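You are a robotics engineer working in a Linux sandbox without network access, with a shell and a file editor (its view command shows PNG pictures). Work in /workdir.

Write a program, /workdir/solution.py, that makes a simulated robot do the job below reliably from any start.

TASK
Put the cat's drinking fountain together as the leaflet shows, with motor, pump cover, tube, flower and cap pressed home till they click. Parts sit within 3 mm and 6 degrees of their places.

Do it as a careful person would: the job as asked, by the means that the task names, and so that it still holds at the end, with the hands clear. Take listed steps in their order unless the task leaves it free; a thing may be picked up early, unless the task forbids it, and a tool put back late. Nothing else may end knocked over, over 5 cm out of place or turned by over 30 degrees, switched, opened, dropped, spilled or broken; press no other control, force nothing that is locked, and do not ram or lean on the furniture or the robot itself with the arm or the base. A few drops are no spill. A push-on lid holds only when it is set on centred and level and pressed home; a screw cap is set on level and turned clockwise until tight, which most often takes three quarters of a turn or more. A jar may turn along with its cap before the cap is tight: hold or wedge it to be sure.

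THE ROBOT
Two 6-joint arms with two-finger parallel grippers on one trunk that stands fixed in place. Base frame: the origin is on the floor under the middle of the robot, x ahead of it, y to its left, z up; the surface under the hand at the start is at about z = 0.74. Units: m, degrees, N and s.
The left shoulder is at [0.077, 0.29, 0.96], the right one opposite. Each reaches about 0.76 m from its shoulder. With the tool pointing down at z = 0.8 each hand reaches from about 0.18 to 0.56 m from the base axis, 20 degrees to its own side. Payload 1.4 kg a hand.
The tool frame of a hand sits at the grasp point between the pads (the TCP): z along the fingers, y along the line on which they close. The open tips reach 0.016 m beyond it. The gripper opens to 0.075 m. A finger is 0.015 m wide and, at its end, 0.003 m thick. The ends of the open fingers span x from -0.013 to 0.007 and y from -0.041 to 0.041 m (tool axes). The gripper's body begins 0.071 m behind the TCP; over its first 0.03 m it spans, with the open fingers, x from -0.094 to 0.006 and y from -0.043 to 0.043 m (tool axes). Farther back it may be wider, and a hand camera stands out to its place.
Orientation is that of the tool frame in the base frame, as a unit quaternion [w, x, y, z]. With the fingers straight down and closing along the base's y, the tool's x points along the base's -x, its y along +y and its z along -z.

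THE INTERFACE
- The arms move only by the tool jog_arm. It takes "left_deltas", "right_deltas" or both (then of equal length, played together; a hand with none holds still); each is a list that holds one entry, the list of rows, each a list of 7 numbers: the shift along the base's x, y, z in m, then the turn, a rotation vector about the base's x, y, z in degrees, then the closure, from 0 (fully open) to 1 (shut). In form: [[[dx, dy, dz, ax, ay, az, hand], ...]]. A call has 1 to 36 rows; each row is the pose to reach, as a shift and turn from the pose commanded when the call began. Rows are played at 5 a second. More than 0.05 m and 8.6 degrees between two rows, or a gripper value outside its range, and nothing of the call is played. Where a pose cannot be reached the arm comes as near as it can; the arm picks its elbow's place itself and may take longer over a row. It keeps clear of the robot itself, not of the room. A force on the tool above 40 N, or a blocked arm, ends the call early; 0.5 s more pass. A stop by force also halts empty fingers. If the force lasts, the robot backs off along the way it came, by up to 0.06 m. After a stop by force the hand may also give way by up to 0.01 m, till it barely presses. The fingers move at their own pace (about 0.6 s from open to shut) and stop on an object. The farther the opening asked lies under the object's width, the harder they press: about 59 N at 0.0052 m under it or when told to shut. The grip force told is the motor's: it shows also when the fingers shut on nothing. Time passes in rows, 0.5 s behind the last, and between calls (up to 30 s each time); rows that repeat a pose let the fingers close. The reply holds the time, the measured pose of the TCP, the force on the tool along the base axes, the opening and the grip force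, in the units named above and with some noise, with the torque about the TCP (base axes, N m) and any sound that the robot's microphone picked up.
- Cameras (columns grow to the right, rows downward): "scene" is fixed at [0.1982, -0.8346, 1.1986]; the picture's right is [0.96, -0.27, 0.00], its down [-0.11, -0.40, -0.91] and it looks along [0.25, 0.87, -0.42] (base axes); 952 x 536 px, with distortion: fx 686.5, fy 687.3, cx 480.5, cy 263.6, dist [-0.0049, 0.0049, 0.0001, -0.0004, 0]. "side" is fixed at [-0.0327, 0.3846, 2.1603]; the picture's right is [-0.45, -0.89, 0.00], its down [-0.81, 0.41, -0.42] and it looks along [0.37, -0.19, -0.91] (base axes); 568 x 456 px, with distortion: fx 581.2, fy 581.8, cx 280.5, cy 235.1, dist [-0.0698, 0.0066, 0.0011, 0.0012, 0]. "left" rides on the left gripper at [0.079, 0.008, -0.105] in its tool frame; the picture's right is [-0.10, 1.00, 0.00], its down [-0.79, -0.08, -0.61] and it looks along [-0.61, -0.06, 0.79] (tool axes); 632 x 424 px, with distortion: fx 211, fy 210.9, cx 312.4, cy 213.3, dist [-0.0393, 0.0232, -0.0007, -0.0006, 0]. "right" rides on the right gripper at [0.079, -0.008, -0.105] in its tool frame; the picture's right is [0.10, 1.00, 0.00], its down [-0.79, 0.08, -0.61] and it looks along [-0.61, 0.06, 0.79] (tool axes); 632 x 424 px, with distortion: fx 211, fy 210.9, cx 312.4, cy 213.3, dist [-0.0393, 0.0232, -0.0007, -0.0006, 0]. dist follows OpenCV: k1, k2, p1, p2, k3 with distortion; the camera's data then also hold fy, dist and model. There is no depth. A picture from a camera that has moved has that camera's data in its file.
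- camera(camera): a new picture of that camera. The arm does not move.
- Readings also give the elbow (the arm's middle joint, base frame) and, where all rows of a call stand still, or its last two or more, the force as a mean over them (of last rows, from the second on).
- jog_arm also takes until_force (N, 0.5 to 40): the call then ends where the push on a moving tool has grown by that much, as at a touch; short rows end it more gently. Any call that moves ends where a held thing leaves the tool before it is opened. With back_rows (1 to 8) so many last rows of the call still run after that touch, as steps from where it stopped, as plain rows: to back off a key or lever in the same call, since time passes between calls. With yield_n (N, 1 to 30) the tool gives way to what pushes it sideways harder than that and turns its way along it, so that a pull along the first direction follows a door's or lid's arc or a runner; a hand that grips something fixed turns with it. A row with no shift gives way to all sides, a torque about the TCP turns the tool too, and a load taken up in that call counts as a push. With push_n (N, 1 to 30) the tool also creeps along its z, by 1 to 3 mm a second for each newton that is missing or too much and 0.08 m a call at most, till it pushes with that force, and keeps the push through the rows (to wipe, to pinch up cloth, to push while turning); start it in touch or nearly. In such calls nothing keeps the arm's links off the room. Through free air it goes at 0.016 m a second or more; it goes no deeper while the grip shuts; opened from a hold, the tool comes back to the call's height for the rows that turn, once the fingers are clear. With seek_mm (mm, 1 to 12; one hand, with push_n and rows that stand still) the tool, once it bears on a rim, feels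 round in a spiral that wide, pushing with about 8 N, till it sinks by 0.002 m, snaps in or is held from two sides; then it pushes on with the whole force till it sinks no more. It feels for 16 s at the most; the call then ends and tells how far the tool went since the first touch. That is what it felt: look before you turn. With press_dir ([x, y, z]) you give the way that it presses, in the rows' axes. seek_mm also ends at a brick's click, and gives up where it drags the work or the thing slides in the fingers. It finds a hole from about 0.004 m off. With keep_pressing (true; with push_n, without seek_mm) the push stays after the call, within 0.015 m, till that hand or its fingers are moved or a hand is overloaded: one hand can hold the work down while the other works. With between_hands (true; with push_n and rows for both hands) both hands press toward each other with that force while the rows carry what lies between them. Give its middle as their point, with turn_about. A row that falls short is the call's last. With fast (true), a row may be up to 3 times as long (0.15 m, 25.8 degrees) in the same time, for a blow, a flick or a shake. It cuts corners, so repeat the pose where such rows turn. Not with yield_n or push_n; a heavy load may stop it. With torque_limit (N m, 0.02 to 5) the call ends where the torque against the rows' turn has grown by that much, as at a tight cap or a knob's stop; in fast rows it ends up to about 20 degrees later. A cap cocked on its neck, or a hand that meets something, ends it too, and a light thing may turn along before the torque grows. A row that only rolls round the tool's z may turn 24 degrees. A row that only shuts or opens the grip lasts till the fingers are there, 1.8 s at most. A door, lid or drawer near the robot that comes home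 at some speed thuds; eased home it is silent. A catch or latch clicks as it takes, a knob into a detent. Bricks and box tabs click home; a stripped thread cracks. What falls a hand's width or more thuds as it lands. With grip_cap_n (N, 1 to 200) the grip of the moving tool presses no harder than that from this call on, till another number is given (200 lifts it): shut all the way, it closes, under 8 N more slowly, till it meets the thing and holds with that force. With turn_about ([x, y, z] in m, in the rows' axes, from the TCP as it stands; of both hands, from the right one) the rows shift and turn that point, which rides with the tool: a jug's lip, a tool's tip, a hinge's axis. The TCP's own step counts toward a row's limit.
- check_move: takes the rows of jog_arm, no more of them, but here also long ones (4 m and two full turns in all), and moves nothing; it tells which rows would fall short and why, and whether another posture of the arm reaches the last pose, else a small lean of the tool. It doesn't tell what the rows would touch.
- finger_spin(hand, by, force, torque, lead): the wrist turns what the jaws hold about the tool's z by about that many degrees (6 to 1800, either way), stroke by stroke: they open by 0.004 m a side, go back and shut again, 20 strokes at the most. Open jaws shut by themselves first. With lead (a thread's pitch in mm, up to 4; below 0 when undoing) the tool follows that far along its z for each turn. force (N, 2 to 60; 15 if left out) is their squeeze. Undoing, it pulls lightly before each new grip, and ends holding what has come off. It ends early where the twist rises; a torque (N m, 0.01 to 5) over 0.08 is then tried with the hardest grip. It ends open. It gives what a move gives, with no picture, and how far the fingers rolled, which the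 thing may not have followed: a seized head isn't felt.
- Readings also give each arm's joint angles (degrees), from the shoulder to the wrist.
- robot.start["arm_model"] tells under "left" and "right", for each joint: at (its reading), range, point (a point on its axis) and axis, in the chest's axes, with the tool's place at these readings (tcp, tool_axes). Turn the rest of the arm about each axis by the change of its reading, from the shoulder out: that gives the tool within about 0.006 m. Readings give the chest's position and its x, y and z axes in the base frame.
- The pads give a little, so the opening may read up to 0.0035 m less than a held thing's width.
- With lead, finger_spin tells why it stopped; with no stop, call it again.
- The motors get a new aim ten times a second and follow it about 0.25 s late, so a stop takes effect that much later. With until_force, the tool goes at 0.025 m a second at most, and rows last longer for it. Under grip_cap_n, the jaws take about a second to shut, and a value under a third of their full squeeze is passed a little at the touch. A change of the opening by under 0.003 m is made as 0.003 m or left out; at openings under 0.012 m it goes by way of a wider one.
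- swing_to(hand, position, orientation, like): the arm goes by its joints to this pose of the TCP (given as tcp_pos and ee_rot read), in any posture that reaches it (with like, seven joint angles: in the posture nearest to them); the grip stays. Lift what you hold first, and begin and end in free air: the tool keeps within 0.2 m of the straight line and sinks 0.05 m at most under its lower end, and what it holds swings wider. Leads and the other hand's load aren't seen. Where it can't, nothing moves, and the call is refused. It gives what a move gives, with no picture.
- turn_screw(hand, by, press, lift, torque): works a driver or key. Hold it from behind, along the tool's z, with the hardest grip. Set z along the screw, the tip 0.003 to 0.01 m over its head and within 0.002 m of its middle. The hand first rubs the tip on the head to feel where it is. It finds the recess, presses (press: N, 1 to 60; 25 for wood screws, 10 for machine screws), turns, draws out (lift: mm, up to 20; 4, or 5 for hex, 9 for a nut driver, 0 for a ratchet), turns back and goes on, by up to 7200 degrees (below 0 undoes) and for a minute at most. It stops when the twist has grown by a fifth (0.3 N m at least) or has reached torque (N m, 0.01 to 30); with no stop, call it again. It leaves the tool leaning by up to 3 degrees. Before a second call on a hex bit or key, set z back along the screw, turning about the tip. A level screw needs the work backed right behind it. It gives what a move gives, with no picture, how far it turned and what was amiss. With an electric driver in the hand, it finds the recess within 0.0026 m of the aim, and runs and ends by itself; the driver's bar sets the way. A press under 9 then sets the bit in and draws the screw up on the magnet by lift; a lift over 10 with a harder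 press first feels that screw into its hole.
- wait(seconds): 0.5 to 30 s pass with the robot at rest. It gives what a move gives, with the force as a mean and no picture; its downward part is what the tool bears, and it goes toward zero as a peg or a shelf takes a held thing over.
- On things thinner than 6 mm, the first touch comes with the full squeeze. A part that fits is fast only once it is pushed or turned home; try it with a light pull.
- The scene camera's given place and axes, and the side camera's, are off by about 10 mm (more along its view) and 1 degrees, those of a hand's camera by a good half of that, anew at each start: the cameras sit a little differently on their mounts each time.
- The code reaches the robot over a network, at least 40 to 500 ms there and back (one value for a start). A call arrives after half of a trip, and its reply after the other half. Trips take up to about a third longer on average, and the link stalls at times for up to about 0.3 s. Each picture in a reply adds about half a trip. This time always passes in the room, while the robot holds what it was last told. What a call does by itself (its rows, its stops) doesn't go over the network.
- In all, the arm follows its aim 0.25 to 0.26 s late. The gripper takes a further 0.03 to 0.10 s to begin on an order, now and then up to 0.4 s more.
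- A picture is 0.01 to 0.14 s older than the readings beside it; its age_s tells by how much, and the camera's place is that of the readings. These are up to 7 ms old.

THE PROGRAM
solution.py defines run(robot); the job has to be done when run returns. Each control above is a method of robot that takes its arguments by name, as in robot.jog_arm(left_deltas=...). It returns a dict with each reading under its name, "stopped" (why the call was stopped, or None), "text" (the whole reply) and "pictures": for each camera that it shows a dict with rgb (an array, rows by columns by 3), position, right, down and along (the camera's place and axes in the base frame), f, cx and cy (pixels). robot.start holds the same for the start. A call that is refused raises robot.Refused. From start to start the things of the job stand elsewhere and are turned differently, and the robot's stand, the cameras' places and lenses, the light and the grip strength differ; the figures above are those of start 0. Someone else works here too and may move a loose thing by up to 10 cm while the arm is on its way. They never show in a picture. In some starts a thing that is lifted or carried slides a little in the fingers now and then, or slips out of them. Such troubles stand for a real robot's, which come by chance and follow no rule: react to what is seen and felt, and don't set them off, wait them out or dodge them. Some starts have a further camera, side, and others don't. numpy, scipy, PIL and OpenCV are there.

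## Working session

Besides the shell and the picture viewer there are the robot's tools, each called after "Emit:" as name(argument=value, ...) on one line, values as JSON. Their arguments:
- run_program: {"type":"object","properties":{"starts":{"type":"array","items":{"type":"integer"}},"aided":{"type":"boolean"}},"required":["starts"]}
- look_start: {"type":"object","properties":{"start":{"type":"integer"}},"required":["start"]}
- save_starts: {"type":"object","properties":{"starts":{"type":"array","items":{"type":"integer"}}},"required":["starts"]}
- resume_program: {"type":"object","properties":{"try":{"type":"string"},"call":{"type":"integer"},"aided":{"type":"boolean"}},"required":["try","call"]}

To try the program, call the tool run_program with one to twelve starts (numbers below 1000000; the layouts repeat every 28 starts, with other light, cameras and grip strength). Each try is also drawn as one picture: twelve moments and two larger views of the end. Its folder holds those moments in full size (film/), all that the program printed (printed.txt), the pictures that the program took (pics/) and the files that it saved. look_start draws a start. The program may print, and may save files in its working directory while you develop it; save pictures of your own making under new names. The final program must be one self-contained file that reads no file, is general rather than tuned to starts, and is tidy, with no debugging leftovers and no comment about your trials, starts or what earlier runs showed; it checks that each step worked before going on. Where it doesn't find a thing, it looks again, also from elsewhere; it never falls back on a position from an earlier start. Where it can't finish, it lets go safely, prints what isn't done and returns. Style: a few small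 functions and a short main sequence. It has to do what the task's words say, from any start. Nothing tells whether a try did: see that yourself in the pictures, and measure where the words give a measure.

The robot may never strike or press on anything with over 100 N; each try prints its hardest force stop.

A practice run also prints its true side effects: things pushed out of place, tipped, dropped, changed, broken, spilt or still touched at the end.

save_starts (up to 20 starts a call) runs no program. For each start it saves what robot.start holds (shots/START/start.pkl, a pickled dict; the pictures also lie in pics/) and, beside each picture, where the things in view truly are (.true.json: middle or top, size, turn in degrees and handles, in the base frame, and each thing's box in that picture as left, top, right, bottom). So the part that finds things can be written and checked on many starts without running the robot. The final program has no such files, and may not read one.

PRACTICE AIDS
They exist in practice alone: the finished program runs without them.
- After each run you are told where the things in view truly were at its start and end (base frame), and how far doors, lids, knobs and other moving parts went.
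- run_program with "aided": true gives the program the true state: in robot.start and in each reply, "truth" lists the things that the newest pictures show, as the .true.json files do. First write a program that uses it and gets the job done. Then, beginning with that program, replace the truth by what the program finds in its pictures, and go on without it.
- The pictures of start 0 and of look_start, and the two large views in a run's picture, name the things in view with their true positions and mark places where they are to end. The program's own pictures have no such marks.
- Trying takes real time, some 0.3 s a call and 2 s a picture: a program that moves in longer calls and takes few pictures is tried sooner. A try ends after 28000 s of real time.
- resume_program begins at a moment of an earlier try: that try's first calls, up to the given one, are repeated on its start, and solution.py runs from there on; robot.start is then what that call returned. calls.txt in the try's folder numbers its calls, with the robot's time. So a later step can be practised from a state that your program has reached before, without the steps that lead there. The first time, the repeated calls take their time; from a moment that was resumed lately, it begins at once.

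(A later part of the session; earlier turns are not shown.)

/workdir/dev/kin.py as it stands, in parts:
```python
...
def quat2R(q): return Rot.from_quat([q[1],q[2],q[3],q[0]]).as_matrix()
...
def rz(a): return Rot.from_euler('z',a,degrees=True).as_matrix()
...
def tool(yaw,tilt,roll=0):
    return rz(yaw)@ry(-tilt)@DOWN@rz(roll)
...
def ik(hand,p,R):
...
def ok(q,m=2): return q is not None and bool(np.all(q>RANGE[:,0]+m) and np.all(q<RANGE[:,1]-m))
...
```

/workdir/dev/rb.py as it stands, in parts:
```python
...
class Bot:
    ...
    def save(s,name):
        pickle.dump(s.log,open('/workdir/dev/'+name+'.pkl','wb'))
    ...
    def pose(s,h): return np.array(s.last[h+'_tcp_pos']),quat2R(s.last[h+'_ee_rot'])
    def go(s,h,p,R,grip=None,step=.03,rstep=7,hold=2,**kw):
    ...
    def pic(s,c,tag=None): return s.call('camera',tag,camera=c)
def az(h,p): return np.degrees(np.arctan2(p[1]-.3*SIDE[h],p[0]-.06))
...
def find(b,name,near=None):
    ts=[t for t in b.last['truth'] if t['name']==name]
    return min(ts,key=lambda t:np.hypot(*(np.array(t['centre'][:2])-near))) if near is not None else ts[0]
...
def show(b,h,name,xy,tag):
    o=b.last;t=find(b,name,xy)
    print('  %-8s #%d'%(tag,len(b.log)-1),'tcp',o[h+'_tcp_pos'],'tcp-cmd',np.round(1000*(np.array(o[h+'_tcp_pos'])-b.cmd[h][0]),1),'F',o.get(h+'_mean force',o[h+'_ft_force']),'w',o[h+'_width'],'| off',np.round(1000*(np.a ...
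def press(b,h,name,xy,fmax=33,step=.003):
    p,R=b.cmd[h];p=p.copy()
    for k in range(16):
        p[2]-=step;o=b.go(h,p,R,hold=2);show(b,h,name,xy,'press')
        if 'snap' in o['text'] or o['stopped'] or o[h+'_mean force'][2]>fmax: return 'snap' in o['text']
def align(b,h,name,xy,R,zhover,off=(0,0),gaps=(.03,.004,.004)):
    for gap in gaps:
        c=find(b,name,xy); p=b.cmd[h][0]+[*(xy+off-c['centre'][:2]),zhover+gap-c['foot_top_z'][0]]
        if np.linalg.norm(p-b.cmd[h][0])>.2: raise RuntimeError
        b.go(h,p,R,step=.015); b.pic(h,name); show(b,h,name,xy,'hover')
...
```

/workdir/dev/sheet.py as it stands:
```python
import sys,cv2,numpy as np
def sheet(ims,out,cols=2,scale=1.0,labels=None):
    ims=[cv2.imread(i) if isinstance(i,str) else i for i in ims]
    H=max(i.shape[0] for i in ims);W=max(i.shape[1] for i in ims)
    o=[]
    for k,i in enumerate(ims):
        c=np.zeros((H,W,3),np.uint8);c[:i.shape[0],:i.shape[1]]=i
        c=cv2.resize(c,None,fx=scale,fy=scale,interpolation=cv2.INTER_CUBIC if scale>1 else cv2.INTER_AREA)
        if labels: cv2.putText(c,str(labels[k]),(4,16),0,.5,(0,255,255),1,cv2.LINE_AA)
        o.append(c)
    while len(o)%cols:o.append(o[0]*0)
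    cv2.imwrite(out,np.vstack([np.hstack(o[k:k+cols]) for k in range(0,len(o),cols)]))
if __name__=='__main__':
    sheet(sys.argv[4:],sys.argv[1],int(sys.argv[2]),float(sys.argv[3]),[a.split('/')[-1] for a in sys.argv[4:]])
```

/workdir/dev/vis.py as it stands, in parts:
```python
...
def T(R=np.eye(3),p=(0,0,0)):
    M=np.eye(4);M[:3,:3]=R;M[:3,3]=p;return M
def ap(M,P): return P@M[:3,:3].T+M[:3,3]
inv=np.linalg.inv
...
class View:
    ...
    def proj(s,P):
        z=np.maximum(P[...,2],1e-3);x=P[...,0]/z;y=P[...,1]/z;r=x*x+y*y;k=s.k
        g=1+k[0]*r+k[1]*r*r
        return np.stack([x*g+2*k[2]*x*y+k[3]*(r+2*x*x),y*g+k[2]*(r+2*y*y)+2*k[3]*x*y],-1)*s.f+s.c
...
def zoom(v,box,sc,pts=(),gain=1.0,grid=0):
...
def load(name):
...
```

```bash
cd /workdir; cut -c1-220 runs/008_start19/printed.txt
```

```text
  open     #2 tcp [0.4416, 0.0767, 0.777] tcp-cmd [ 0.3  0.  -0.2] F [0.33, -0.1, 1.43] w 0.0463 | off [1. 0.] foot [0.749, 0.779] tilt 0 yaw -26.0 []
  shut     #3 tcp [0.4416, 0.0767, 0.7771] tcp-cmd [ 0.3  0.  -0.1] F [-0.03, 0.37, 1.71] w 0.039 | off [0. 0.] foot [0.749, 0.779] tilt 0 yaw -26.0 []
  press    #4 tcp [0.4414, 0.0767, 0.7763] tcp-cmd [0.1 0.  2.1] F [0.43, 0.52, 6.9] w 0.039 | off [0. 0.] foot [0.749, 0.779] tilt 0 yaw -26.0 []
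  press    #5 tcp [0.4411, 0.0766, 0.7757] tcp-cmd [-0.2 -0.1  4.5] F [0.38, 0.47, 11.29] w 0.039 | off [0. 0.] foot [0.749, 0.779] tilt 0 yaw -26.0 []
  press    #6 tcp [0.4411, 0.0769, 0.7747] tcp-cmd [-0.2  0.2  6.5] F [-2.25, 2.16, 15.27] w 0.039 | off [0. 0.] foot [0.749, 0.779] tilt 0 yaw -26.0 []
  press    #7 tcp [0.4408, 0.0768, 0.7742] tcp-cmd [-0.5  0.1  9. ] F [-1.05, 1.78, 19.0] w 0.039 | off [0. 0.] foot [0.749, 0.779] tilt 0 yaw -26.0 []
  press    #8 tcp [0.4404, 0.0765, 0.7735] tcp-cmd [-0.9 -0.2 11.3] F [-1.29, 2.17, 23.83] w 0.039 | off [0. 0.] foot [0.749, 0.779] tilt 0 yaw -26.0 []
  press    #9 tcp [0.4397, 0.0767, 0.7725] tcp-cmd [-1.6  0.  13.3] F [-1.34, 2.6, 28.67] w 0.039 | off [0. 0.] foot [0.749, 0.779] tilt 0 yaw -26.0 []
  press    #10 tcp [0.439, 0.0773, 0.7703] tcp-cmd [-2.3  0.6 14.1] F [-2.18, 2.56, 30.07] w 0.039 | off [0. 0.] foot [0.749, 0.779] tilt 0 yaw -26.0 []
  press    #11 tcp [0.4378, 0.0775, 0.7674] tcp-cmd [-3.5  0.8 14.2] F [-2.13, 3.24, 30.54] w 0.039 | off [0. 0.] foot [0.749, 0.779] tilt 0 yaw -26.0 []
  press    #12 tcp [0.4365, 0.0783, 0.7662] tcp-cmd [-4.8  1.6 16. ] F [-3.61, 3.69, 33.89] w 0.039 | off [0. 0.] foot [0.749, 0.779] tilt 0 yaw -26.0 []
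pump rotor
pick [0.371, 0.234] 15 w 0.0219 22.3 [0.3706, 0.2341, 0.7668] [0.7, -0.7, -0.5] None
   lifted 0.0219 [0.3711, 0.2344, 0.8676] [-0.08, 0.36, -0.99] None
  hover    #27 tcp [0.4428, 0.0794, 0.8389] tcp-cmd [ 0.8 -0.6  1.9] F [0.0, 0.48, 0.8] w 0.0219 | off [2. 1.] foot [0.811, 0.84] tilt 0 yaw 173.0 []
  hover    #29 tcp [0.4402, 0.0787, 0.8093] tcp-cmd [ 0.2 -0.3  1.3] F [-1.18, 0.85, 0.18] w 0.0219 | off [0. 1.] foot [0.781, 0.81] tilt 0 yaw 173.0 []
  hover    #31 tcp [0.4409, 0.078, 0.8099] tcp-cmd [0.9 0.  0.9] F [-1.29, 1.41, -0.02] w 0.0219 | off [1. 1.] foot [0.782, 0.811] tilt 0 yaw 173.0 []
  down     #32 tcp [0.44, 0.0786, 0.7972] tcp-cmd [0.  0.6 9.2] F [0.21, 0.46, 17.15] w 0.0219 | off [0. 1.] foot [0.772, 0.801] tilt 0 yaw 173.0 ['heard: snap']
  down     #33 tcp [0.4399, 0.0785, 0.7963] tcp-cmd [-0.1  0.5 11.3] F [-2.75, 1.96, 21.44] w 0.0219 | off [0. 1.] foot [0.772, 0.801] tilt 0 yaw 173.0 []
  press    #35 tcp [0.4399, 0.0783, 0.7957] tcp-cmd [-0.1  0.3 13.7] F [-1.93, 1.34, 25.72] w 0.0219 | off [0. 1.] foot [0.772, 0.801] tilt 0 yaw 173.0 []
  open     #37 tcp [0.4425, 0.0828, 0.797] tcp-cmd [ 2.5  4.8 12. ] F [0.3, 2.56, 21.43] w 0.0366 | off [0. 0.] foot [0.76, 0.79] tilt 4 yaw 173.0 []
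pump cover
pick [0.529, 0.218] 15 w 0.0388 60.0 [0.5294, 0.2166, 0.7685] [0.1, -0.3, 1.5] None
   lifted 0.0388 [0.5276, 0.2178, 0.8709] [0.03, -0.39, -0.79] None
  hover    #52 tcp [0.4437, 0.081, 0.853] tcp-cmd [-1.3  0.   2. ] F [0.03, -0.11, 0.85] w 0.0388 | off [2. 3.] foot [0.823, 0.857] tilt 0 yaw -1.0 []
  hover    #54 tcp [0.4403, 0.0772, 0.8234] tcp-cmd [-2.7 -0.8  1.4] F [-0.06, 0.0, 0.39] w 0.0388 | off [-1.  0.] foot [0.794, 0.828] tilt 0 yaw -1.0 []
  hover    #56 tcp [0.4424, 0.0769, 0.8231] tcp-cmd [-1.6 -1.1  1.1] F [-2.36, 1.18, 0.0] w 0.0388 | off [ 1. -1.] foot [0.793, 0.827] tilt 0 yaw -1.0 []
  down     #57 tcp [0.4426, 0.0767, 0.8058] tcp-cmd [-1.4 -1.3  3.8] F [-0.59, 0.11, 4.19] w 0.0388 | off [ 1. -1.] foot [0.776, 0.811] tilt 0 yaw -1.0 []
  down     #58 tcp [0.4419, 0.0768, 0.8024] tcp-cmd [-2.1 -1.2  3.4] F [-0.37, 0.21, 6.38] w 0.0388 | off [1. 0.] foot [0.773, 0.808] tilt 1 yaw -1.0 []
  press    #60 tcp [0.4417, 0.077, 0.8016] tcp-cmd [-2.3 -1.   5.6] F [-2.62, 1.72, 8.84] w 0.0388 | off [1. 0.] foot [0.773, 0.808] tilt 1 yaw -1.0 []
  press    #61 tcp [0.442, 0.0771, 0.8008] tcp-cmd [-2.  -0.9  7.8] F [-1.73, 0.64, 13.01] w 0.0388 | off [1. 0.] foot [0.773, 0.807] tilt 1 yaw -1.0 []
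  press    #62 tcp [0.4413, 0.0775, 0.7993] tcp-cmd [-2.7 -0.5  9.3] F [-1.28, 1.47, 15.63] w 0.0388 | off [0. 0.] foot [0.772, 0.806] tilt 0 yaw -1.0 ['heard: snap']
  open     #64 tcp [0.4428, 0.0766, 0.8014] tcp-cmd [-1.2 -1.4  2.4] F [-2.97, 2.22, 1.03] w 0.0538 | off [0. 0.] foot [0.772, 0.806] tilt 0 yaw -1.0 []
pump sleeve
pick [0.438, 0.402] 15 w 0.055 21.7 [0.4396, 0.4024, 0.769] [-1.9, -0.7, 0.4] None
   lifted 0.055 [0.4394, 0.402, 0.8694] [-0.05, -0.38, -0.75] None
  hover    #79 tcp [0.443, 0.0812, 0.859] tcp-cmd [1.  0.2 1. ] F [0.48, 0.05, 0.61] w 0.055 | off [1. 4.] foot [0.828, 0.861] tilt 1 yaw -64.0 []
  hover    #81 tcp [0.4422, 0.0769, 0.8295] tcp-cmd [ 1.2 -0.1 -0.5] F [0.55, -0.26, 0.33] w 0.055 | off [0. 0.] foot [0.798, 0.831] tilt 1 yaw -64.0 []
  hover    #83 tcp [0.4417, 0.0771, 0.8302] tcp-cmd [ 0.7  0.1 -1.8] F [0.85, 0.29, -0.64] w 0.055 | off [0. 0.] foot [0.799, 0.832] tilt 1 yaw -64.0 []
  down     #84 tcp [0.4425, 0.0767, 0.7921] tcp-cmd [ 1.5 -0.3  2.1] F [0.04, 0.02, 1.09] w 0.055 | off [1. 0.] foot [0.761, 0.794] tilt 1 yaw -64.0 []
  down     #85 tcp [0.4419, 0.0772, 0.7875] tcp-cmd [0.9 0.2 0.5] F [-1.17, 0.36, 0.28] w 0.055 | off [0. 0.] foot [0.757, 0.79] tilt 1 yaw -64.0 []
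  press    #87 tcp [0.4418, 0.0775, 0.7855] tcp-cmd [0.8 0.5 1.5] F [0.12, -0.14, 1.04] w 0.055 | off [0. 0.] foot [0.755, 0.788] tilt 1 yaw -64.0 []
  press    #88 tcp [0.4414, 0.0769, 0.7846] tcp-cmd [ 0.4 -0.1  3.6] F [0.14, 0.52, 7.53] w 0.055 | off [0. 0.] foot [0.755, 0.788] tilt 1 yaw -64.0 []
  open     #90 tcp [0.4416, 0.0767, 0.7862] tcp-cmd [ 0.6 -0.3 -0.8] F [0.09, 0.08, -0.47] w 0.07 | off [0. 0.] foot [0.755, 0.787] tilt 0 yaw -64.0 []
```

```bash
cd /workdir/dev; cat > g1.py <<'EOF'
from vis import *
from sheet import sheet
V=[v for v in load('e4') if v.cam=='scene'][1]
o=V.o;Tt=T(quat2R(o['right_ee_rot']),o['right_tcp_pos'])
def P(p): return V.proj(ap(inv(V.T)@Tt,np.array(p)/1000.))
c=P([[0,0,-80]])[0]
G=[(P([[x,-37.5,z] for x in range(-100,101,20) for z in range(-200,21,20)]),(0,255,0)),(P([[0,-37.5,0],[0,37.5,0],[79,-8,-105]]),(0,0,255))]
a=zoom(V,(c[0]-260,0,c[0]+220,420),3,G,gain=1.9)
cv2.imwrite('../v/a.png',a);print(c,V.T[:3,3])
EOF
python g1.py
```

```text
[604.81217943 205.28669263] [ 0.0267 -0.834   1.2407]
```

View /workdir/v/a.png

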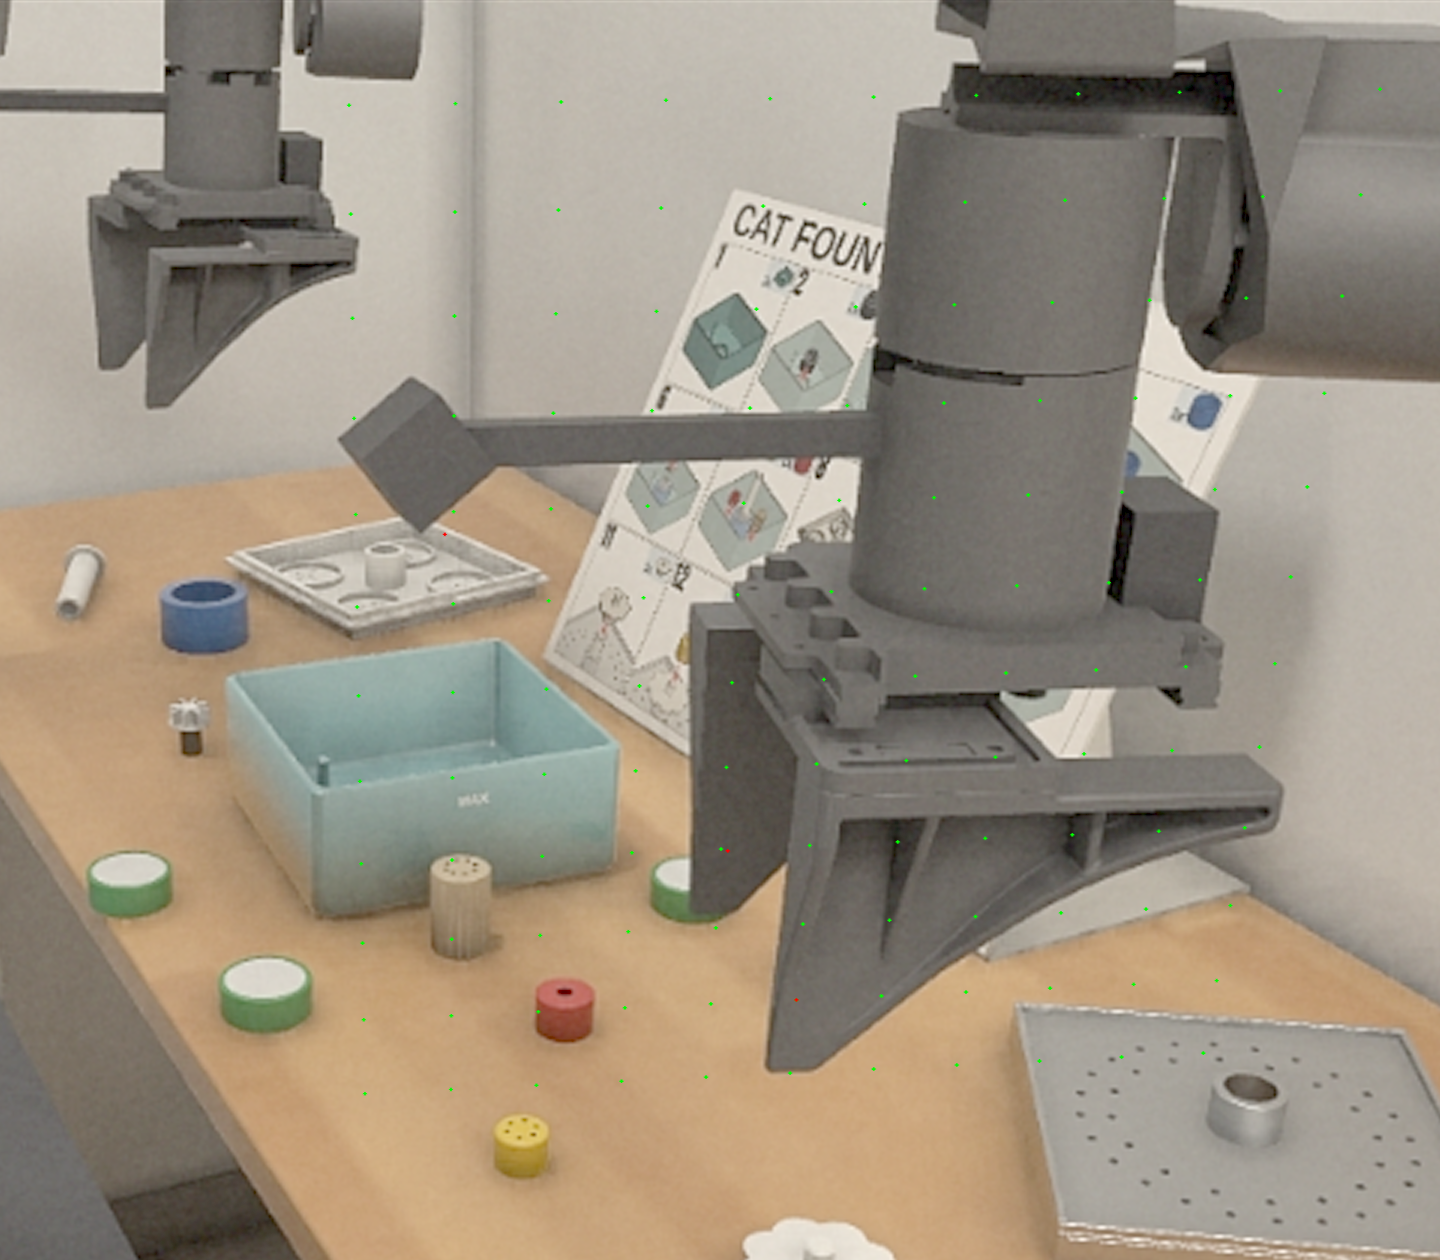

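```bash
cd /workdir/dev; cat > g2.py <<'EOF'
from vis import *
from sheet import sheet
Vs=[v for v in load('e4') if v.cam=='left']
for i,v in enumerate(Vs): print(i,v.w,end='; ')
ims=[]
for v in (Vs[0],Vs[1],Vs[12]):
    C=inv(v.T)@v.tool
    P=np.array([[6,0,16],[6,3,16],[-7,0,16],[6,12,-25],[6,19,-57],[6,19,-66],[6,0,-66],[-20,0,1],[-40,0,-18],[-60,0,-34]])/1000+[0,v.w/2,0]
    ims.append(zoom(v,(160,180,480,340),4.5,[(v.proj(ap(C,P*[1,s,1])),(0,0,255)) for s in(1,-1)],gain=2.0))
sheet(ims,'../v/a.png',1)
EOF
python g2.py
```

```text
0 0.075; 1 0.064; 2 0.064; 3 0.0393; 4 0.0393; 5 0.0393; 6 0.0393; 7 0.0393; 8 0.0543; 9 0.0543; 10 0.0483; 11 0.0483; 12 0.0; 13 0.0; 14 0.0; 15 0.0; 16 0.0; 17 0.037; 18 0.037; 19 0.0639; 20 0.0639; 21 0.0; 22 0.0; 23 0.0; 24 0.0; 25 0.0; 26 0.054; 27 0.054; 28 0.075; 29 0.075; 30 0.0549; 31 0.0549; 32 0.0549; 33 0.0549; 34 0.0548; 35 0.0698; 36 0.0698; 
```

View /workdir/v/a.png

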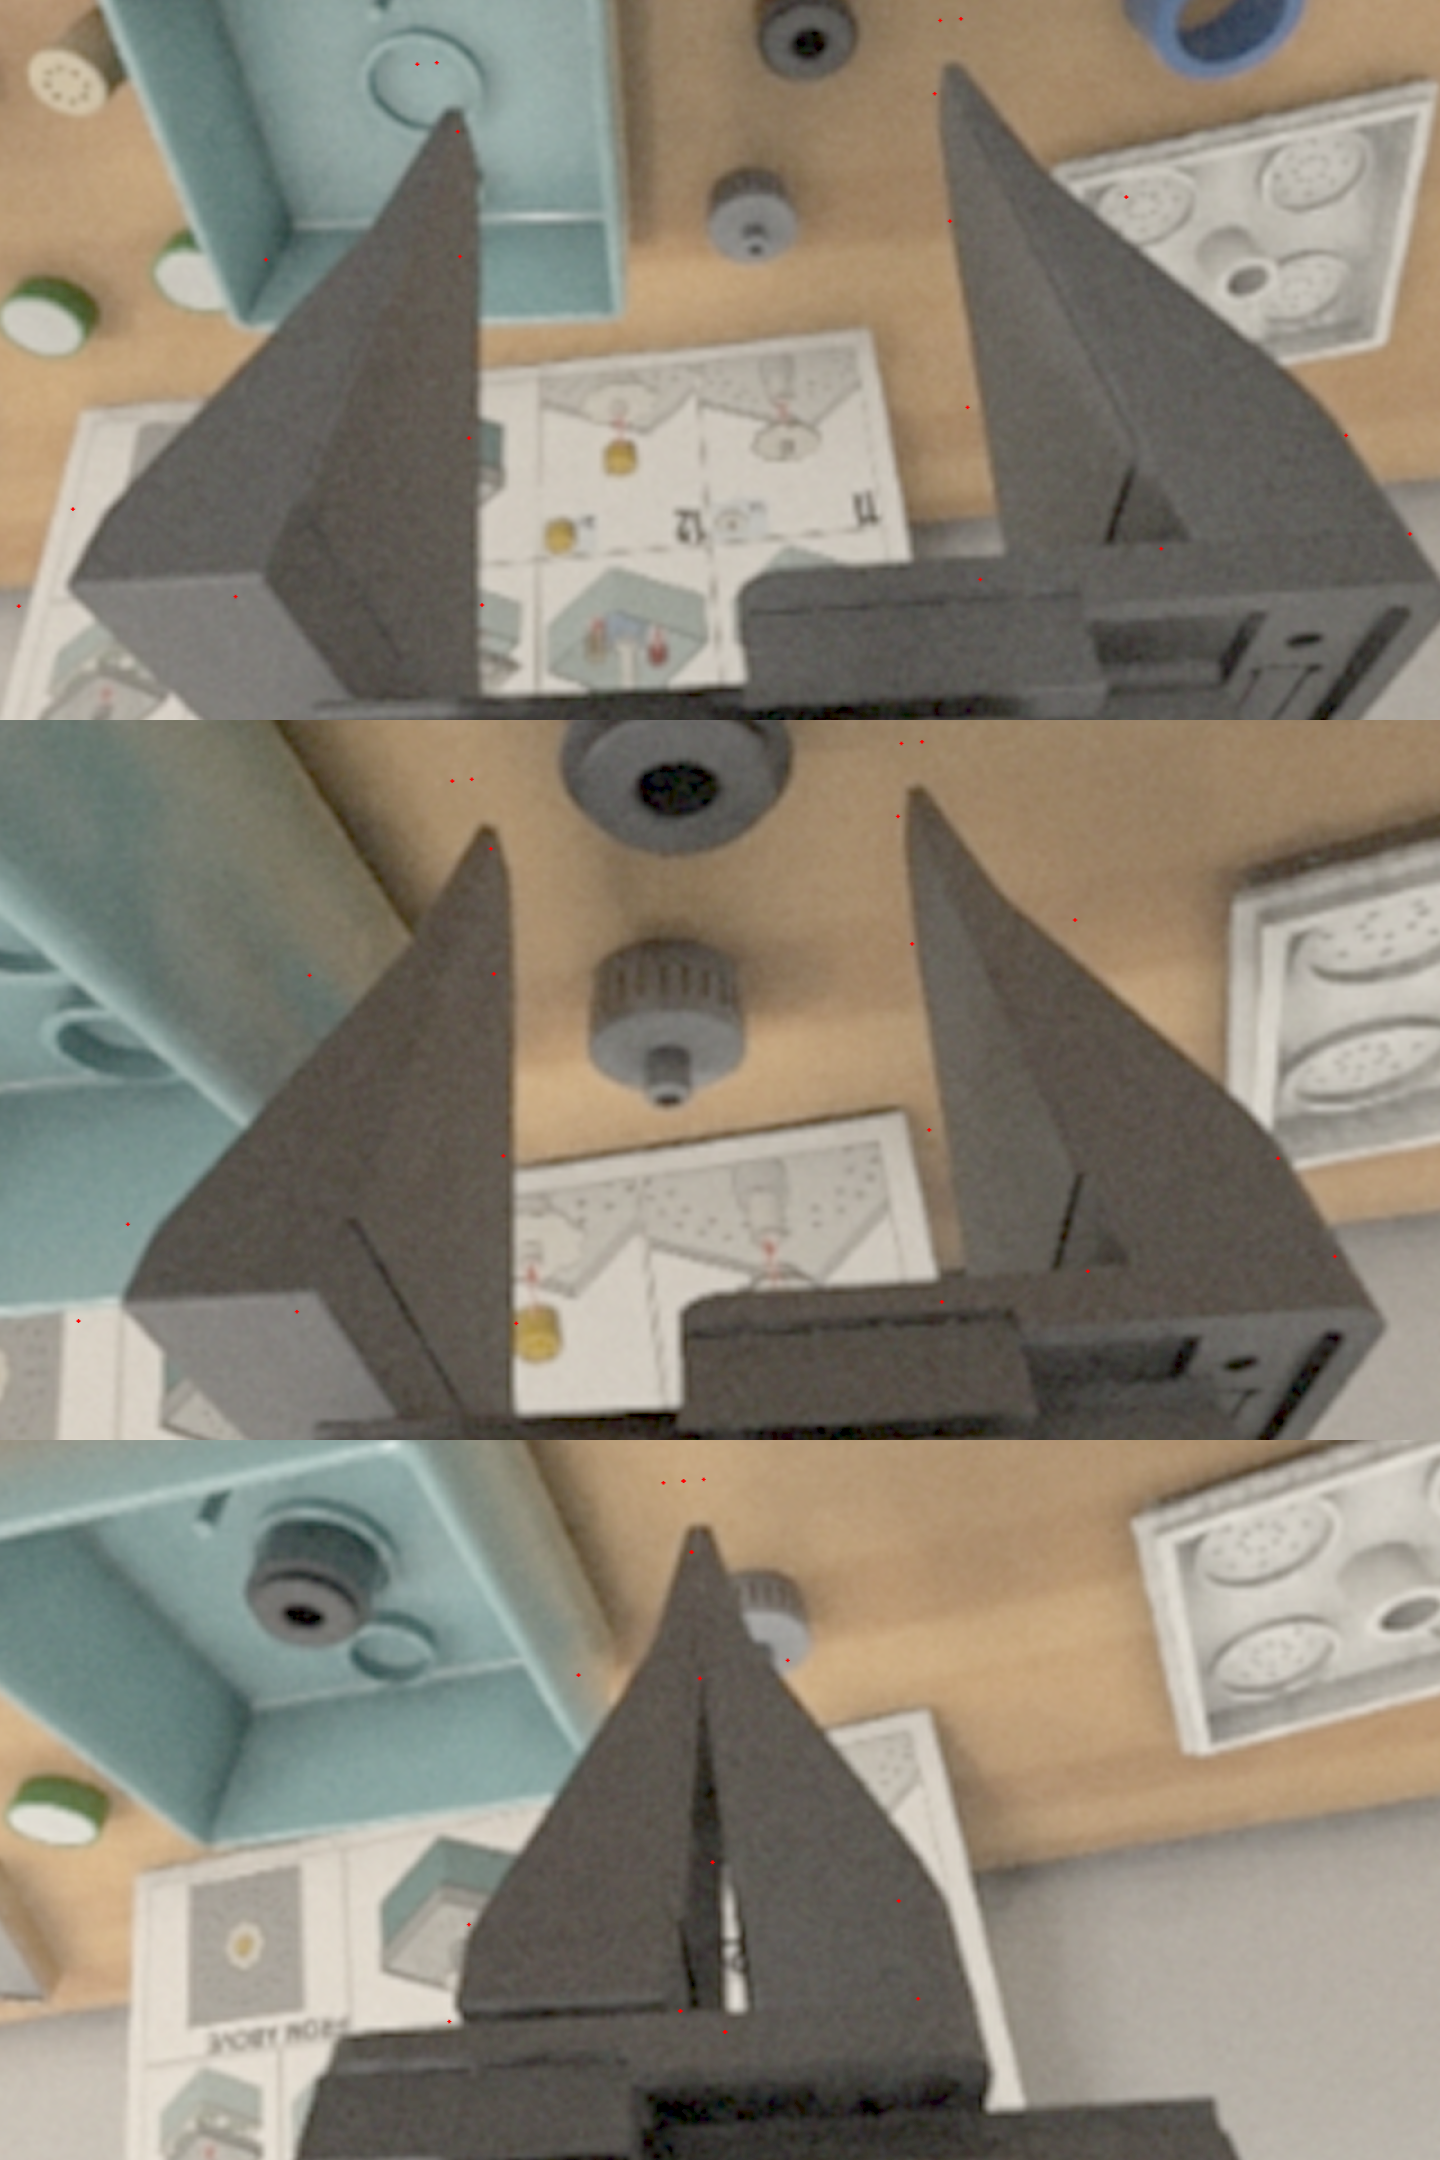

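```bash
cd /workdir/dev; cat > t1.py <<'EOF'
from kin import *
p=np.array([.382,.503,.752]);yaw=-115
a=rz(yaw)@[1,0,0]
for al in (-35,-25,35,45,55):
    R=tool(yaw,al)   # forward = tip direction
    for flip in (0,1):
        R1=R if not flip else tool(yaw+180,al)
        q=ik('left',p+a*.02,R1)
        print(al,flip,'z.a',round(R1[:,2]@a,2),ok(q),None if q is None else q.round())
for t in (-35,-45,45,55):
  for P in([.36,.36,.80],[.42,.40,.80]):
    print(t,P,[y for y in range(-180,180,15) if ok(ik('left',P,tool(y,t)))])
EOF
python t1.py
```

```text
-35 0 z.a -0.57 False [ -14.   36.  144.  -23.  116. -135.]
-35 1 z.a 0.57 False [-39.  79.  44.  89.  76.  21.]
-25 0 z.a -0.42 False [ -18.   31.  139.   -8.  108. -135.]
-25 1 z.a 0.42 True [-38.  66.  64.  72.  79.  24.]
35 0 z.a 0.57 False [ -35.   56.   80.   76.   73. -155.]
35 1 z.a -0.57 True [-24.  29. 133.  -9. 112.  35.]
45 0 z.a 0.71 False [ -37.   66.   64.   91.   71. -159.]
45 1 z.a -0.71 True [-21.  29. 140. -25. 119.  34.]
55 0 z.a 0.82 False [ -38.   79.   43.  109.   68. -164.]
55 1 z.a -0.82 True [-18.  33. 146. -43. 127.  32.]
-35 [0.36, 0.36, 0.8] [-120, -105, -90, -75, -60, -45, -30, -15, 0, 15, 30, 45, 60, 75, 90, 105, 120, 135]
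-35 [0.42, 0.4, 0.8] [-105, -90, -75, -60, -45, 75, 90, 105, 120, 135]
-45 [0.36, 0.36, 0.8] [-120, -105, -90, -75, -60, -45, 60, 75, 90, 105, 120, 135]
-45 [0.42, 0.4, 0.8] [-105, -90, -75, -60, 90, 105, 120, 135]
45 [0.36, 0.36, 0.8] [-75, -60, -45, -30, -15, 0, 15, 30, 45, 60, 75, 90]
45 [0.42, 0.4, 0.8] [-75, -60, -45, -30, -15, 0, 15, 30, 45, 60, 75, 90, 105]
55 [0.36, 0.36, 0.8] [-60, -45, -30, -15, 0, 15, 30, 45, 60, 75, 90]
55 [0.42, 0.4, 0.8] [-60, -45, -30, -15, 0, 15, 30, 45, 60, 75, 90]
```

```bash
cd /workdir; cat >> dev/rb.py <<'EOF'
def grab(b,h,name,xy,ztip,w,t,yaw=None,f=25,H=.9,extra=.02):
    c=np.array(find(b,name,xy)['centre'][:2]);R=tool(az(h,c) if yaw is None else yaw,t)
    p=np.array([*c,.74+ztip+.003])-R@[0,0,.009]+[0,0,.007]
    b.go(h,[*b.cmd[h][0][:2],max(H,b.cmd[h][0][2])],b.cmd[h][1]);b.go(h,[*p[:2],H],R,G(w+extra));b.pic(h,name)
    b.go(h,p+[0,0,.03],R);b.pic(h,name);b.go(h,p,R,step=.01);b.pic(h,name)
    b.go(h,p,R,1,hold=5,grip_cap_n=f);show(b,h,name,c,'grab');b.go(h,[*p[:2],H],R);b.pic(h,name);show(b,h,name,c,'lift')
def seat(b,h,name,xy,t,w,zh,zs,fmax,yaw=None,H=.9,extra=.012,off=(0,0)):
    R=tool(az(h,xy) if yaw is None else yaw,t)
    b.go(h,[*b.cmd[h][0][:2],H],b.cmd[h][1]); b.go(h,[*xy,H],R);b.pic(h,name)
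    align(b,h,name,xy,R,zh,off,gaps=(.02,.004,.004))
    p=b.cmd[h][0]+[0,0,zs-find(b,name,xy)['foot_top_z'][0]]
    b.go(h,p+[0,0,.003],R,step=.004,hold=3); show(b,h,name,xy,'down')
    s=press(b,h,name,xy,fmax);b.pic(h,name)
    p=b.cmd[h][0].copy();p[2]=b.pose(h)[0][2]
    b.go(h,p,R);b.go(h,p,R,G(w+extra),hold=3);show(b,h,name,xy,'open');b.go(h,p+[0,0,.04],R,step=.015);b.pic(h,name)
    b.go(h,[*p[:2],H],R);show(b,h,name,xy,'up')
EOF
cat > solution.py <<'EOF'
import sys,os
sys.path.insert(0,'/workdir/dev')
from rb import *
def run(robot):
    b=Bot(robot);h='left';xy=np.array([.445,.089]);H=.9
    try:
        b.pic('scene');b.go(h,[.4,.35,.93],tool(20,10),0);b.pic(h)
        name='riser tube';t=find(b,name);a=rz(t['yaw'])@[1,0,0];c=np.array(t['centre'])+a*.017
        R=tool(t['yaw']+180,45);p=c-R@[0,0,.009];p[2]=.762
        b.go(h,p+[0,0,.1],R,G(.04));b.pic(h,name);b.go(h,p+[0,0,.03],R);b.pic(h,name);b.go(h,p,R,step=.01);b.pic(h,name);show(b,h,name,c[:2],'at')
        b.go(h,p,R,1,hold=5,grip_cap_n=40);show(b,h,name,c[:2],'grab');b.go(h,p+[0,0,.12],R);b.pic(h,name);show(b,h,name,c[:2],'lift')
        c=np.array([.39,.42]);R=tool(90,-45)
        b.go(h,[*c,.88],tool(80,0));b.go(h,[*c,.86],R);b.pic(h,name);show(b,h,name,c,'up')
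        t=find(b,name);p=b.cmd[h][0]+[0,0,.745-t['foot_top_z'][0]];b.go(h,p,R);b.pic(h,name);show(b,h,name,c,'low')
        press(b,h,name,c,2.5,.002);p=b.cmd[h][0]
        b.go(h,p,R,G(.045),hold=3);show(b,h,name,c,'open');b.go(h,p+[0,0,.08],R);b.pic(h,name);show(b,h,name,c,'left')
        grab(b,h,name,c,.058,.018,15,f=60,H=.92)
        seat(b,h,name,xy,15,.018,.806,.794,30,H=.93)
        b.go(h,[.3,.45,.98],tool(20,0))
        h='right';b.pic(h)
        B=find(b,'fountain basin');ex=rz(B['yaw'])[:2,0]
        grab(b,h,'mineral cartridge',(.41,-.03),.028,.028,15)
        seat(b,h,'mineral cartridge',xy+.05*ex,25,.028,.757,.748,5,yaw=10,H=.92)
    finally:
        b.save('e6')
EOF
wc -l runs/008_start19/calls.txt; tail -2 runs/008_start19/calls.txt
```

```text
112 runs/008_start19/calls.txt
111 148.2 s camera
112 150.0 s jog_arm
```

Emit:
resume_program(try="008_start19", call=112, aided=true)

```text
start 19: the program ran to its end; ended at 259 s after 86 calls; force stops 1, the hardest at 43 N; side effects: none; picture: runs/009_start19/film.png
truly, at the start (base frame, m): fountain basin middle [0.445, 0.089, 0.775], turned -4.0 degrees; pump rotor middle [0.371, 0.234, 0.754], turned -170.0 degrees; pump sleeve middle [0.438, 0.402, 0.756], turned -19.0 degrees; level float middle [0.424, -0.116, 0.749], turned 100.0 degrees; mineral cartridge middle [0.414, -0.032, 0.761], turned -8.0 degrees; filter holder middle [0.582, 0.445, 0.753], turned -80.0 degrees; carbon filter middle [0.287, 0.078, 0.748], turned 94.0 degrees; carbon filter middle [0.554, -0.127, 0.748], turned -6.0 degrees; carbon filter middle [0.534, -0.041, 0.748], turned 85.0 degrees; carbon filter middle [0.31, -0.049, 0.748], turned 37.0 degrees; drinking dish middle [0.618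, -0.317, 0.757], turned 148.0 degrees; pump motor middle [0.434, 0.244, 0.755], turned -6.0 degrees; pump cover middle [0.529, 0.218, 0.757], turned 18.0 degrees; riser tube middle [0.382, 0.503, 0.752], turned -115.0 degrees; flower spout middle [0.417, -0.323, 0.753], turned 77.0 degrees; bubbler cap middle [0.361, -0.201, 0.748], turned 173.0 degrees
truly, at the end (base frame, m): fountain basin middle [0.445, 0.089, 0.775], turned -4.0 degrees; pump rotor middle [0.445, 0.088, 0.775], turned 172.0 degrees; pump sleeve middle [0.445, 0.089, 0.771], turned -64.0 degrees; level float middle [0.424, -0.116, 0.749], turned 100.0 degrees; mineral cartridge middle [0.491, 0.038, 0.762], turned 14.0 degrees; filter holder middle [0.582, 0.445, 0.753], turned -80.0 degrees; carbon filter middle [0.287, 0.078, 0.748], turned 94.0 degrees; carbon filter middle [0.554, -0.127, 0.748], turned -6.0 degrees; carbon filter middle [0.534, -0.041, 0.748], turned 85.0 degrees; carbon filter middle [0.31, -0.049, 0.748], turned 37.0 degrees; drinking dish middle [0.618, -0.317, 0.757], turned 148.0 degrees; pump cover middle [0.446, 0.089, 0.79], turned 0.0 degrees; riser tube middle [0.446, 0.089, 0.833], turned 57.0 degrees; flower spout middle [0.417, -0.323, 0.753], turned 77.0 degrees; bubbler cap middle [0.361, -0.201, 0.748], turned 173.0 degrees; fountain leaflet middle [0.702, 0.066, 0.88], turned -88.0 degrees
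51 tcp [0.4372, 0.0814, 0.838] tcp-cmd [ -0.8   0.4 -20. ] F [-0.77, 0.6, 23.99] w 0.0168 | off [0. 0.] foot [0.794, 0.87] tilt 0 yaw 56.0 ['heard: snap']
  open     #54 tcp [0.4353, 0.0824, 0.8301] tcp-cmd [-2.7  1.4 -7.9] F [-2.09, 1.37, -0.04] w 0.0298 | off [0. 0.] foot [0.794, 0.87] tilt 0 yaw 56.0 []
  up       #57 tcp [0.4357, 0.0832, 0.9205] tcp-cmd [-2.3  2.2 -9.5] F [0.04, 0.01, -0.6] w 0.0298 | off [0. 0.] foot [0.794, 0.87] tilt 0 yaw 56.0 []
  grab     #67 tcp [0.412, -0.0324, 0.787] tcp-cmd [-0.1  1.   0.3] F [-0.59, -0.34, 0.53] w 0.0273 | off [ 2. -3.] foot [0.74, 0.782] tilt 0 yaw -9.0 []
  lift     #69 tcp [0.4108, -0.0358, 0.8996] tcp-cmd [-1.3 -2.4 -0.4] F [-0.02, 0.51, -0.94] w 0.0273 | off [ 0. -5.] foot [0.852, 0.895] tilt 0 yaw -9.0 []
  hover    #74 tcp [0.4748, 0.0602, 0.9002] tcp-cmd [-42.  -63.8  65.2] F [-0.7, -2.0, 0.4] w 0.0273 | off [-16. -32.] foot [0.849, 0.896] tilt 8 yaw -29.0 ["right hand out of reach, approached as far as the arm can: row 2 (row 2: the arm can't take that pose from this posture; short by 0.008 m and 0.0 degrees)"]
  hover    #76 tcp [0.4838, 0.0793, 0.8445] tcp-cmd [-48.8 -76.2  97.5] F [1.6, -0.8, 0.6] w 0.0273 | off [ -7. -13.] foot [0.793, 0.84] tilt 9 yaw -29.0 ["right hand out of reach, approached as far as the arm can: row 5 (row 5: the arm can't take that pose from this posture; short by 0.007 m and 0.0 degrees)"]
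  hover    #78 tcp [0.4868, 0.0837, 0.8342] tcp-cmd [-52.7 -84.3 119.2] F [0.3, 0.1, 1.5] w 0.0273 | off [-3. -9.] foot [0.783, 0.83] tilt 9 yaw -29.0 ["right hand out of reach, approached as far as the arm can: row 2 (row 2: the arm can't take that pose from this posture; short by 0.012 m and 0.0 degrees)"]
  down     #79 tcp [0.4931, 0.0859, 0.8083] tcp-cmd [-46.4 -82.1 125.3] F [1.27, -0.45, 6.68] w 0.0273 | off [ 7. -5.] foot [0.758, 0.806] tilt 11 yaw -30.0 []
  press    #80 tcp [0.4936, 0.0864, 0.8075] tcp-cmd [-45.9 -81.6 127.5] F [-0.23, -2.41, 8.81] w 0.0272 | off [ 7. -5.] foot [0.758, 0.807] tilt 11 yaw -30.0 []
  open     #83 tcp [0.482, 0.0794, 0.8449] tcp-cmd [-57.5 -88.6  37.4] F [0.6, 0.41, -0.51] w 0.0401 | off [ -4. -48.] foot [0.745, 0.779] tilt 90 yaw 14.0 []
  up       #86 tcp [0.48, 0.0764, 0.8691] tcp-cmd [-59.5 -91.6 -50.9] F [0.5, 1.1, -0.2] w 0.0401 | off [ -4. -48.] foot [0.745, 0.779] tilt 90 yaw 14.0 ["right hand out of reach, approached as far as the arm can: row 1 (row 1: the arm can't take that pose from this posture; short by 0.013 m and 0.0 degrees)"]
```

```bash
cd /workdir; cut -c1-220 runs/009_start19/printed.txt
```

```text
  at       #9 tcp [0.3708, 0.4829, 0.7658] tcp-cmd [-1.3  1.1  3.8] F [-6.89, -5.7, 16.81] w 0.0392 | off [ 7. 15.] foot [0.735, 0.768] tilt 94 yaw -115.0 []
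  grab     #10 tcp [0.3768, 0.4821, 0.766] tcp-cmd [4.7 0.3 4. ] F [-2.6, -3.34, 9.59] w 0.0166 | off [17. 12.] foot [0.732, 0.771] tilt 94 yaw 172.0 []
  lift     #12 tcp [0.3691, 0.4814, 0.8816] tcp-cmd [-3.  -0.4 -0.4] F [0.45, -0.22, -0.96] w 0.0166 | off [ 8. 13.] foot [0.846, 0.883] tilt 93 yaw 168.0 []
  up       #15 tcp [0.3899, 0.421, 0.8594] tcp-cmd [-0.1  1.  -0.6] F [-2.22, -2.15, 0.14] w 0.0166 | off [  9. -13.] foot [0.796, 0.874] tilt 5 yaw 104.0 []
  low      #17 tcp [0.3891, 0.4213, 0.808] tcp-cmd [-0.9  1.3 -1. ] F [-1.55, -1.11, 0.35] w 0.0166 | off [  8. -13.] foot [0.745, 0.823] tilt 5 yaw 104.0 []
  press    #18 tcp [0.3891, 0.4215, 0.8073] tcp-cmd [-0.9  1.5  0.3] F [0.07, -0.08, 1.15] w 0.0166 | off [  8. -13.] foot [0.744, 0.823] tilt 5 yaw 104.0 []
  press    #19 tcp [0.3889, 0.4208, 0.8046] tcp-cmd [-1.1  0.8 -0.4] F [-0.01, -0.26, 0.29] w 0.0166 | off [  7. -14.] foot [0.741, 0.82] tilt 5 yaw 104.0 []
  press    #20 tcp [0.3894, 0.4207, 0.803] tcp-cmd [-0.6  0.7  0. ] F [-0.31, -0.25, 1.05] w 0.0166 | off [  8. -13.] foot [0.74, 0.818] tilt 5 yaw 104.0 []
  press    #21 tcp [0.3894, 0.4197, 0.8027] tcp-cmd [-0.6 -0.3  1.7] F [-0.21, 0.55, 2.03] w 0.0166 | off [  8. -14.] foot [0.74, 0.818] tilt 5 yaw 104.0 []
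  press    #22 tcp [0.3894, 0.4197, 0.8023] tcp-cmd [-0.6 -0.3  3.3] F [-1.3, -0.84, 3.13] w 0.0165 | off [  8. -14.] foot [0.74, 0.818] tilt 5 yaw 104.0 []
  open     #23 tcp [0.39, 0.4203, 0.8008] tcp-cmd [0.  0.3 1.8] F [-0.41, -0.47, 1.0] w 0.0445 | off [  6. -12.] foot [0.74, 0.816] tilt 0 yaw 105.0 []
  left     #25 tcp [0.3943, 0.4231, 0.874] tcp-cmd [ 4.3  3.1 -5. ] F [-0.25, -0.36, -0.81] w 0.0445 | off [  6. -12.] foot [0.74, 0.816] tilt 0 yaw 105.0 []
  grab     #33 tcp [0.3928, 0.4062, 0.7858] tcp-cmd [ -1.   -1.1 -30.9] F [-0.01, -0.01, 0.1] w 0.0169 | off [ 2. -7.] foot [0.74, 0.816] tilt 0 yaw 103.0 []
  lift     #35 tcp [0.3923, 0.4072, 0.8875] tcp-cmd [ -1.5  -0.1 -32.5] F [0.12, 0.19, -0.62] w 0.0169 | off [ 2. -6.] foot [0.841, 0.917] tilt 0 yaw 103.0 []
  hover    #40 tcp [0.4374, 0.0817, 0.8744] tcp-cmd [ -0.6  -2.3 -30.6] F [0.1, 0.0, 0.58] w 0.0169 | off [0. 2.] foot [0.827, 0.903] tilt 0 yaw 56.0 []
  hover    #42 tcp [0.4367, 0.0806, 0.858] tcp-cmd [ -1.3  -1.4 -30. ] F [0.09, -0.07, 0.58] w 0.0169 | off [0. 1.] foot [0.811, 0.887] tilt 0 yaw 56.0 []
  hover    #44 tcp [0.4363, 0.0799, 0.8555] tcp-cmd [ -1.7  -1.1 -31.5] F [-0.74, 0.32, 0.18] w 0.0169 | off [-1.  0.] foot [0.808, 0.884] tilt 1 yaw 56.0 []
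  down     #45 tcp [0.4373, 0.0801, 0.8457] tcp-cmd [ -0.7  -0.9 -30.3] F [0.6, -0.71, 0.58] w 0.0169 | off [0. 0.] foot [0.798, 0.874] tilt 0 yaw 56.0 []
  press    #46 tcp [0.4374, 0.08, 0.8429] tcp-cmd [ -0.6  -1.  -30.1] F [0.13, 0.09, 2.61] w 0.0169 | off [0. 0.] foot [0.795, 0.872] tilt 0 yaw 56.0 []
  press    #47 tcp [0.4373, 0.0803, 0.8417] tcp-cmd [ -0.7  -0.7 -28.3] F [-0.33, 0.33, 7.83] w 0.0169 | off [0. 0.] foot [0.795, 0.871] tilt 0 yaw 56.0 []
  press    #48 tcp [0.437, 0.0802, 0.8411] tcp-cmd [ -1.   -0.8 -25.9] F [0.87, -0.65, 12.97] w 0.0169 | off [0. 0.] foot [0.795, 0.871] tilt 0 yaw 56.0 []
  press    #49 tcp [0.4373, 0.0803, 0.8405] tcp-cmd [ -0.7  -0.7 -23.5] F [-0.29, -0.04, 17.68] w 0.0169 | off [0. 0.] foot [0.795, 0.871] tilt 0 yaw 56.0 []
  press    #50 tcp [0.437, 0.0806, 0.8396] tcp-cmd [ -1.   -0.4 -21.4] F [-1.46, 0.69, 20.13] w 0.0169 | off [0. 0.] foot [0.795, 0.871] tilt 1 yaw 56.0 []
  press    #51 tcp [0.4372, 0.0814, 0.838] tcp-cmd [ -0.8   0.4 -20. ] F [-0.77, 0.6, 23.99] w 0.0168 | off [0. 0.] foot [0.794, 0.87] tilt 0 yaw 56.0 ['heard: snap']
  open     #54 tcp [0.4353, 0.0824, 0.8301] tcp-cmd [-2.7  1.4 -7.9] F [-2.09, 1.37, -0.04] w 0.0298 | off [0. 0.] foot [0.794, 0.87] tilt 0 yaw 56.0 []
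  up       #57 tcp [0.4357, 0.0832, 0.9205] tcp-cmd [-2.3  2.2 -9.5] F [0.04, 0.01, -0.6] w 0.0298 | off [0. 0.] foot [0.794, 0.87] tilt 0 yaw 56.0 []
  grab     #67 tcp [0.412, -0.0324, 0.787] tcp-cmd [-0.1  1.   0.3] F [-0.59, -0.34, 0.53] w 0.0273 | off [ 2. -3.] foot [0.74, 0.782] tilt 0 yaw -9.0 []
  lift     #69 tcp [0.4108, -0.0358, 0.8996] tcp-cmd [-1.3 -2.4 -0.4] F [-0.02, 0.51, -0.94] w 0.0273 | off [ 0. -5.] foot [0.852, 0.895] tilt 0 yaw -9.0 []
  hover    #74 tcp [0.4748, 0.0602, 0.9002] tcp-cmd [-42.  -63.8  65.2] F [-0.7, -2.0, 0.4] w 0.0273 | off [-16. -32.] foot [0.849, 0.896] tilt 8 yaw -29.0 ["right hand out of reach, approached as far as the arm can: row
  hover    #76 tcp [0.4838, 0.0793, 0.8445] tcp-cmd [-48.8 -76.2  97.5] F [1.6, -0.8, 0.6] w 0.0273 | off [ -7. -13.] foot [0.793, 0.84] tilt 9 yaw -29.0 ["right hand out of reach, approached as far as the arm can: row 5
  hover    #78 tcp [0.4868, 0.0837, 0.8342] tcp-cmd [-52.7 -84.3 119.2] F [0.3, 0.1, 1.5] w 0.0273 | off [-3. -9.] foot [0.783, 0.83] tilt 9 yaw -29.0 ["right hand out of reach, approached as far as the arm can: row 2 (r
  down     #79 tcp [0.4931, 0.0859, 0.8083] tcp-cmd [-46.4 -82.1 125.3] F [1.27, -0.45, 6.68] w 0.0273 | off [ 7. -5.] foot [0.758, 0.806] tilt 11 yaw -30.0 []
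  press    #80 tcp [0.4936, 0.0864, 0.8075] tcp-cmd [-45.9 -81.6 127.5] F [-0.23, -2.41, 8.81] w 0.0272 | off [ 7. -5.] foot [0.758, 0.807] tilt 11 yaw -30.0 []
  open     #83 tcp [0.482, 0.0794, 0.8449] tcp-cmd [-57.5 -88.6  37.4] F [0.6, 0.41, -0.51] w 0.0401 | off [ -4. -48.] foot [0.745, 0.779] tilt 90 yaw 14.0 []
  up       #86 tcp [0.48, 0.0764, 0.8691] tcp-cmd [-59.5 -91.6 -50.9] F [0.5, 1.1, -0.2] w 0.0401 | off [ -4. -48.] foot [0.745, 0.779] tilt 90 yaw 14.0 ["right hand out of reach, approached as far as the arm can: row 1 
```

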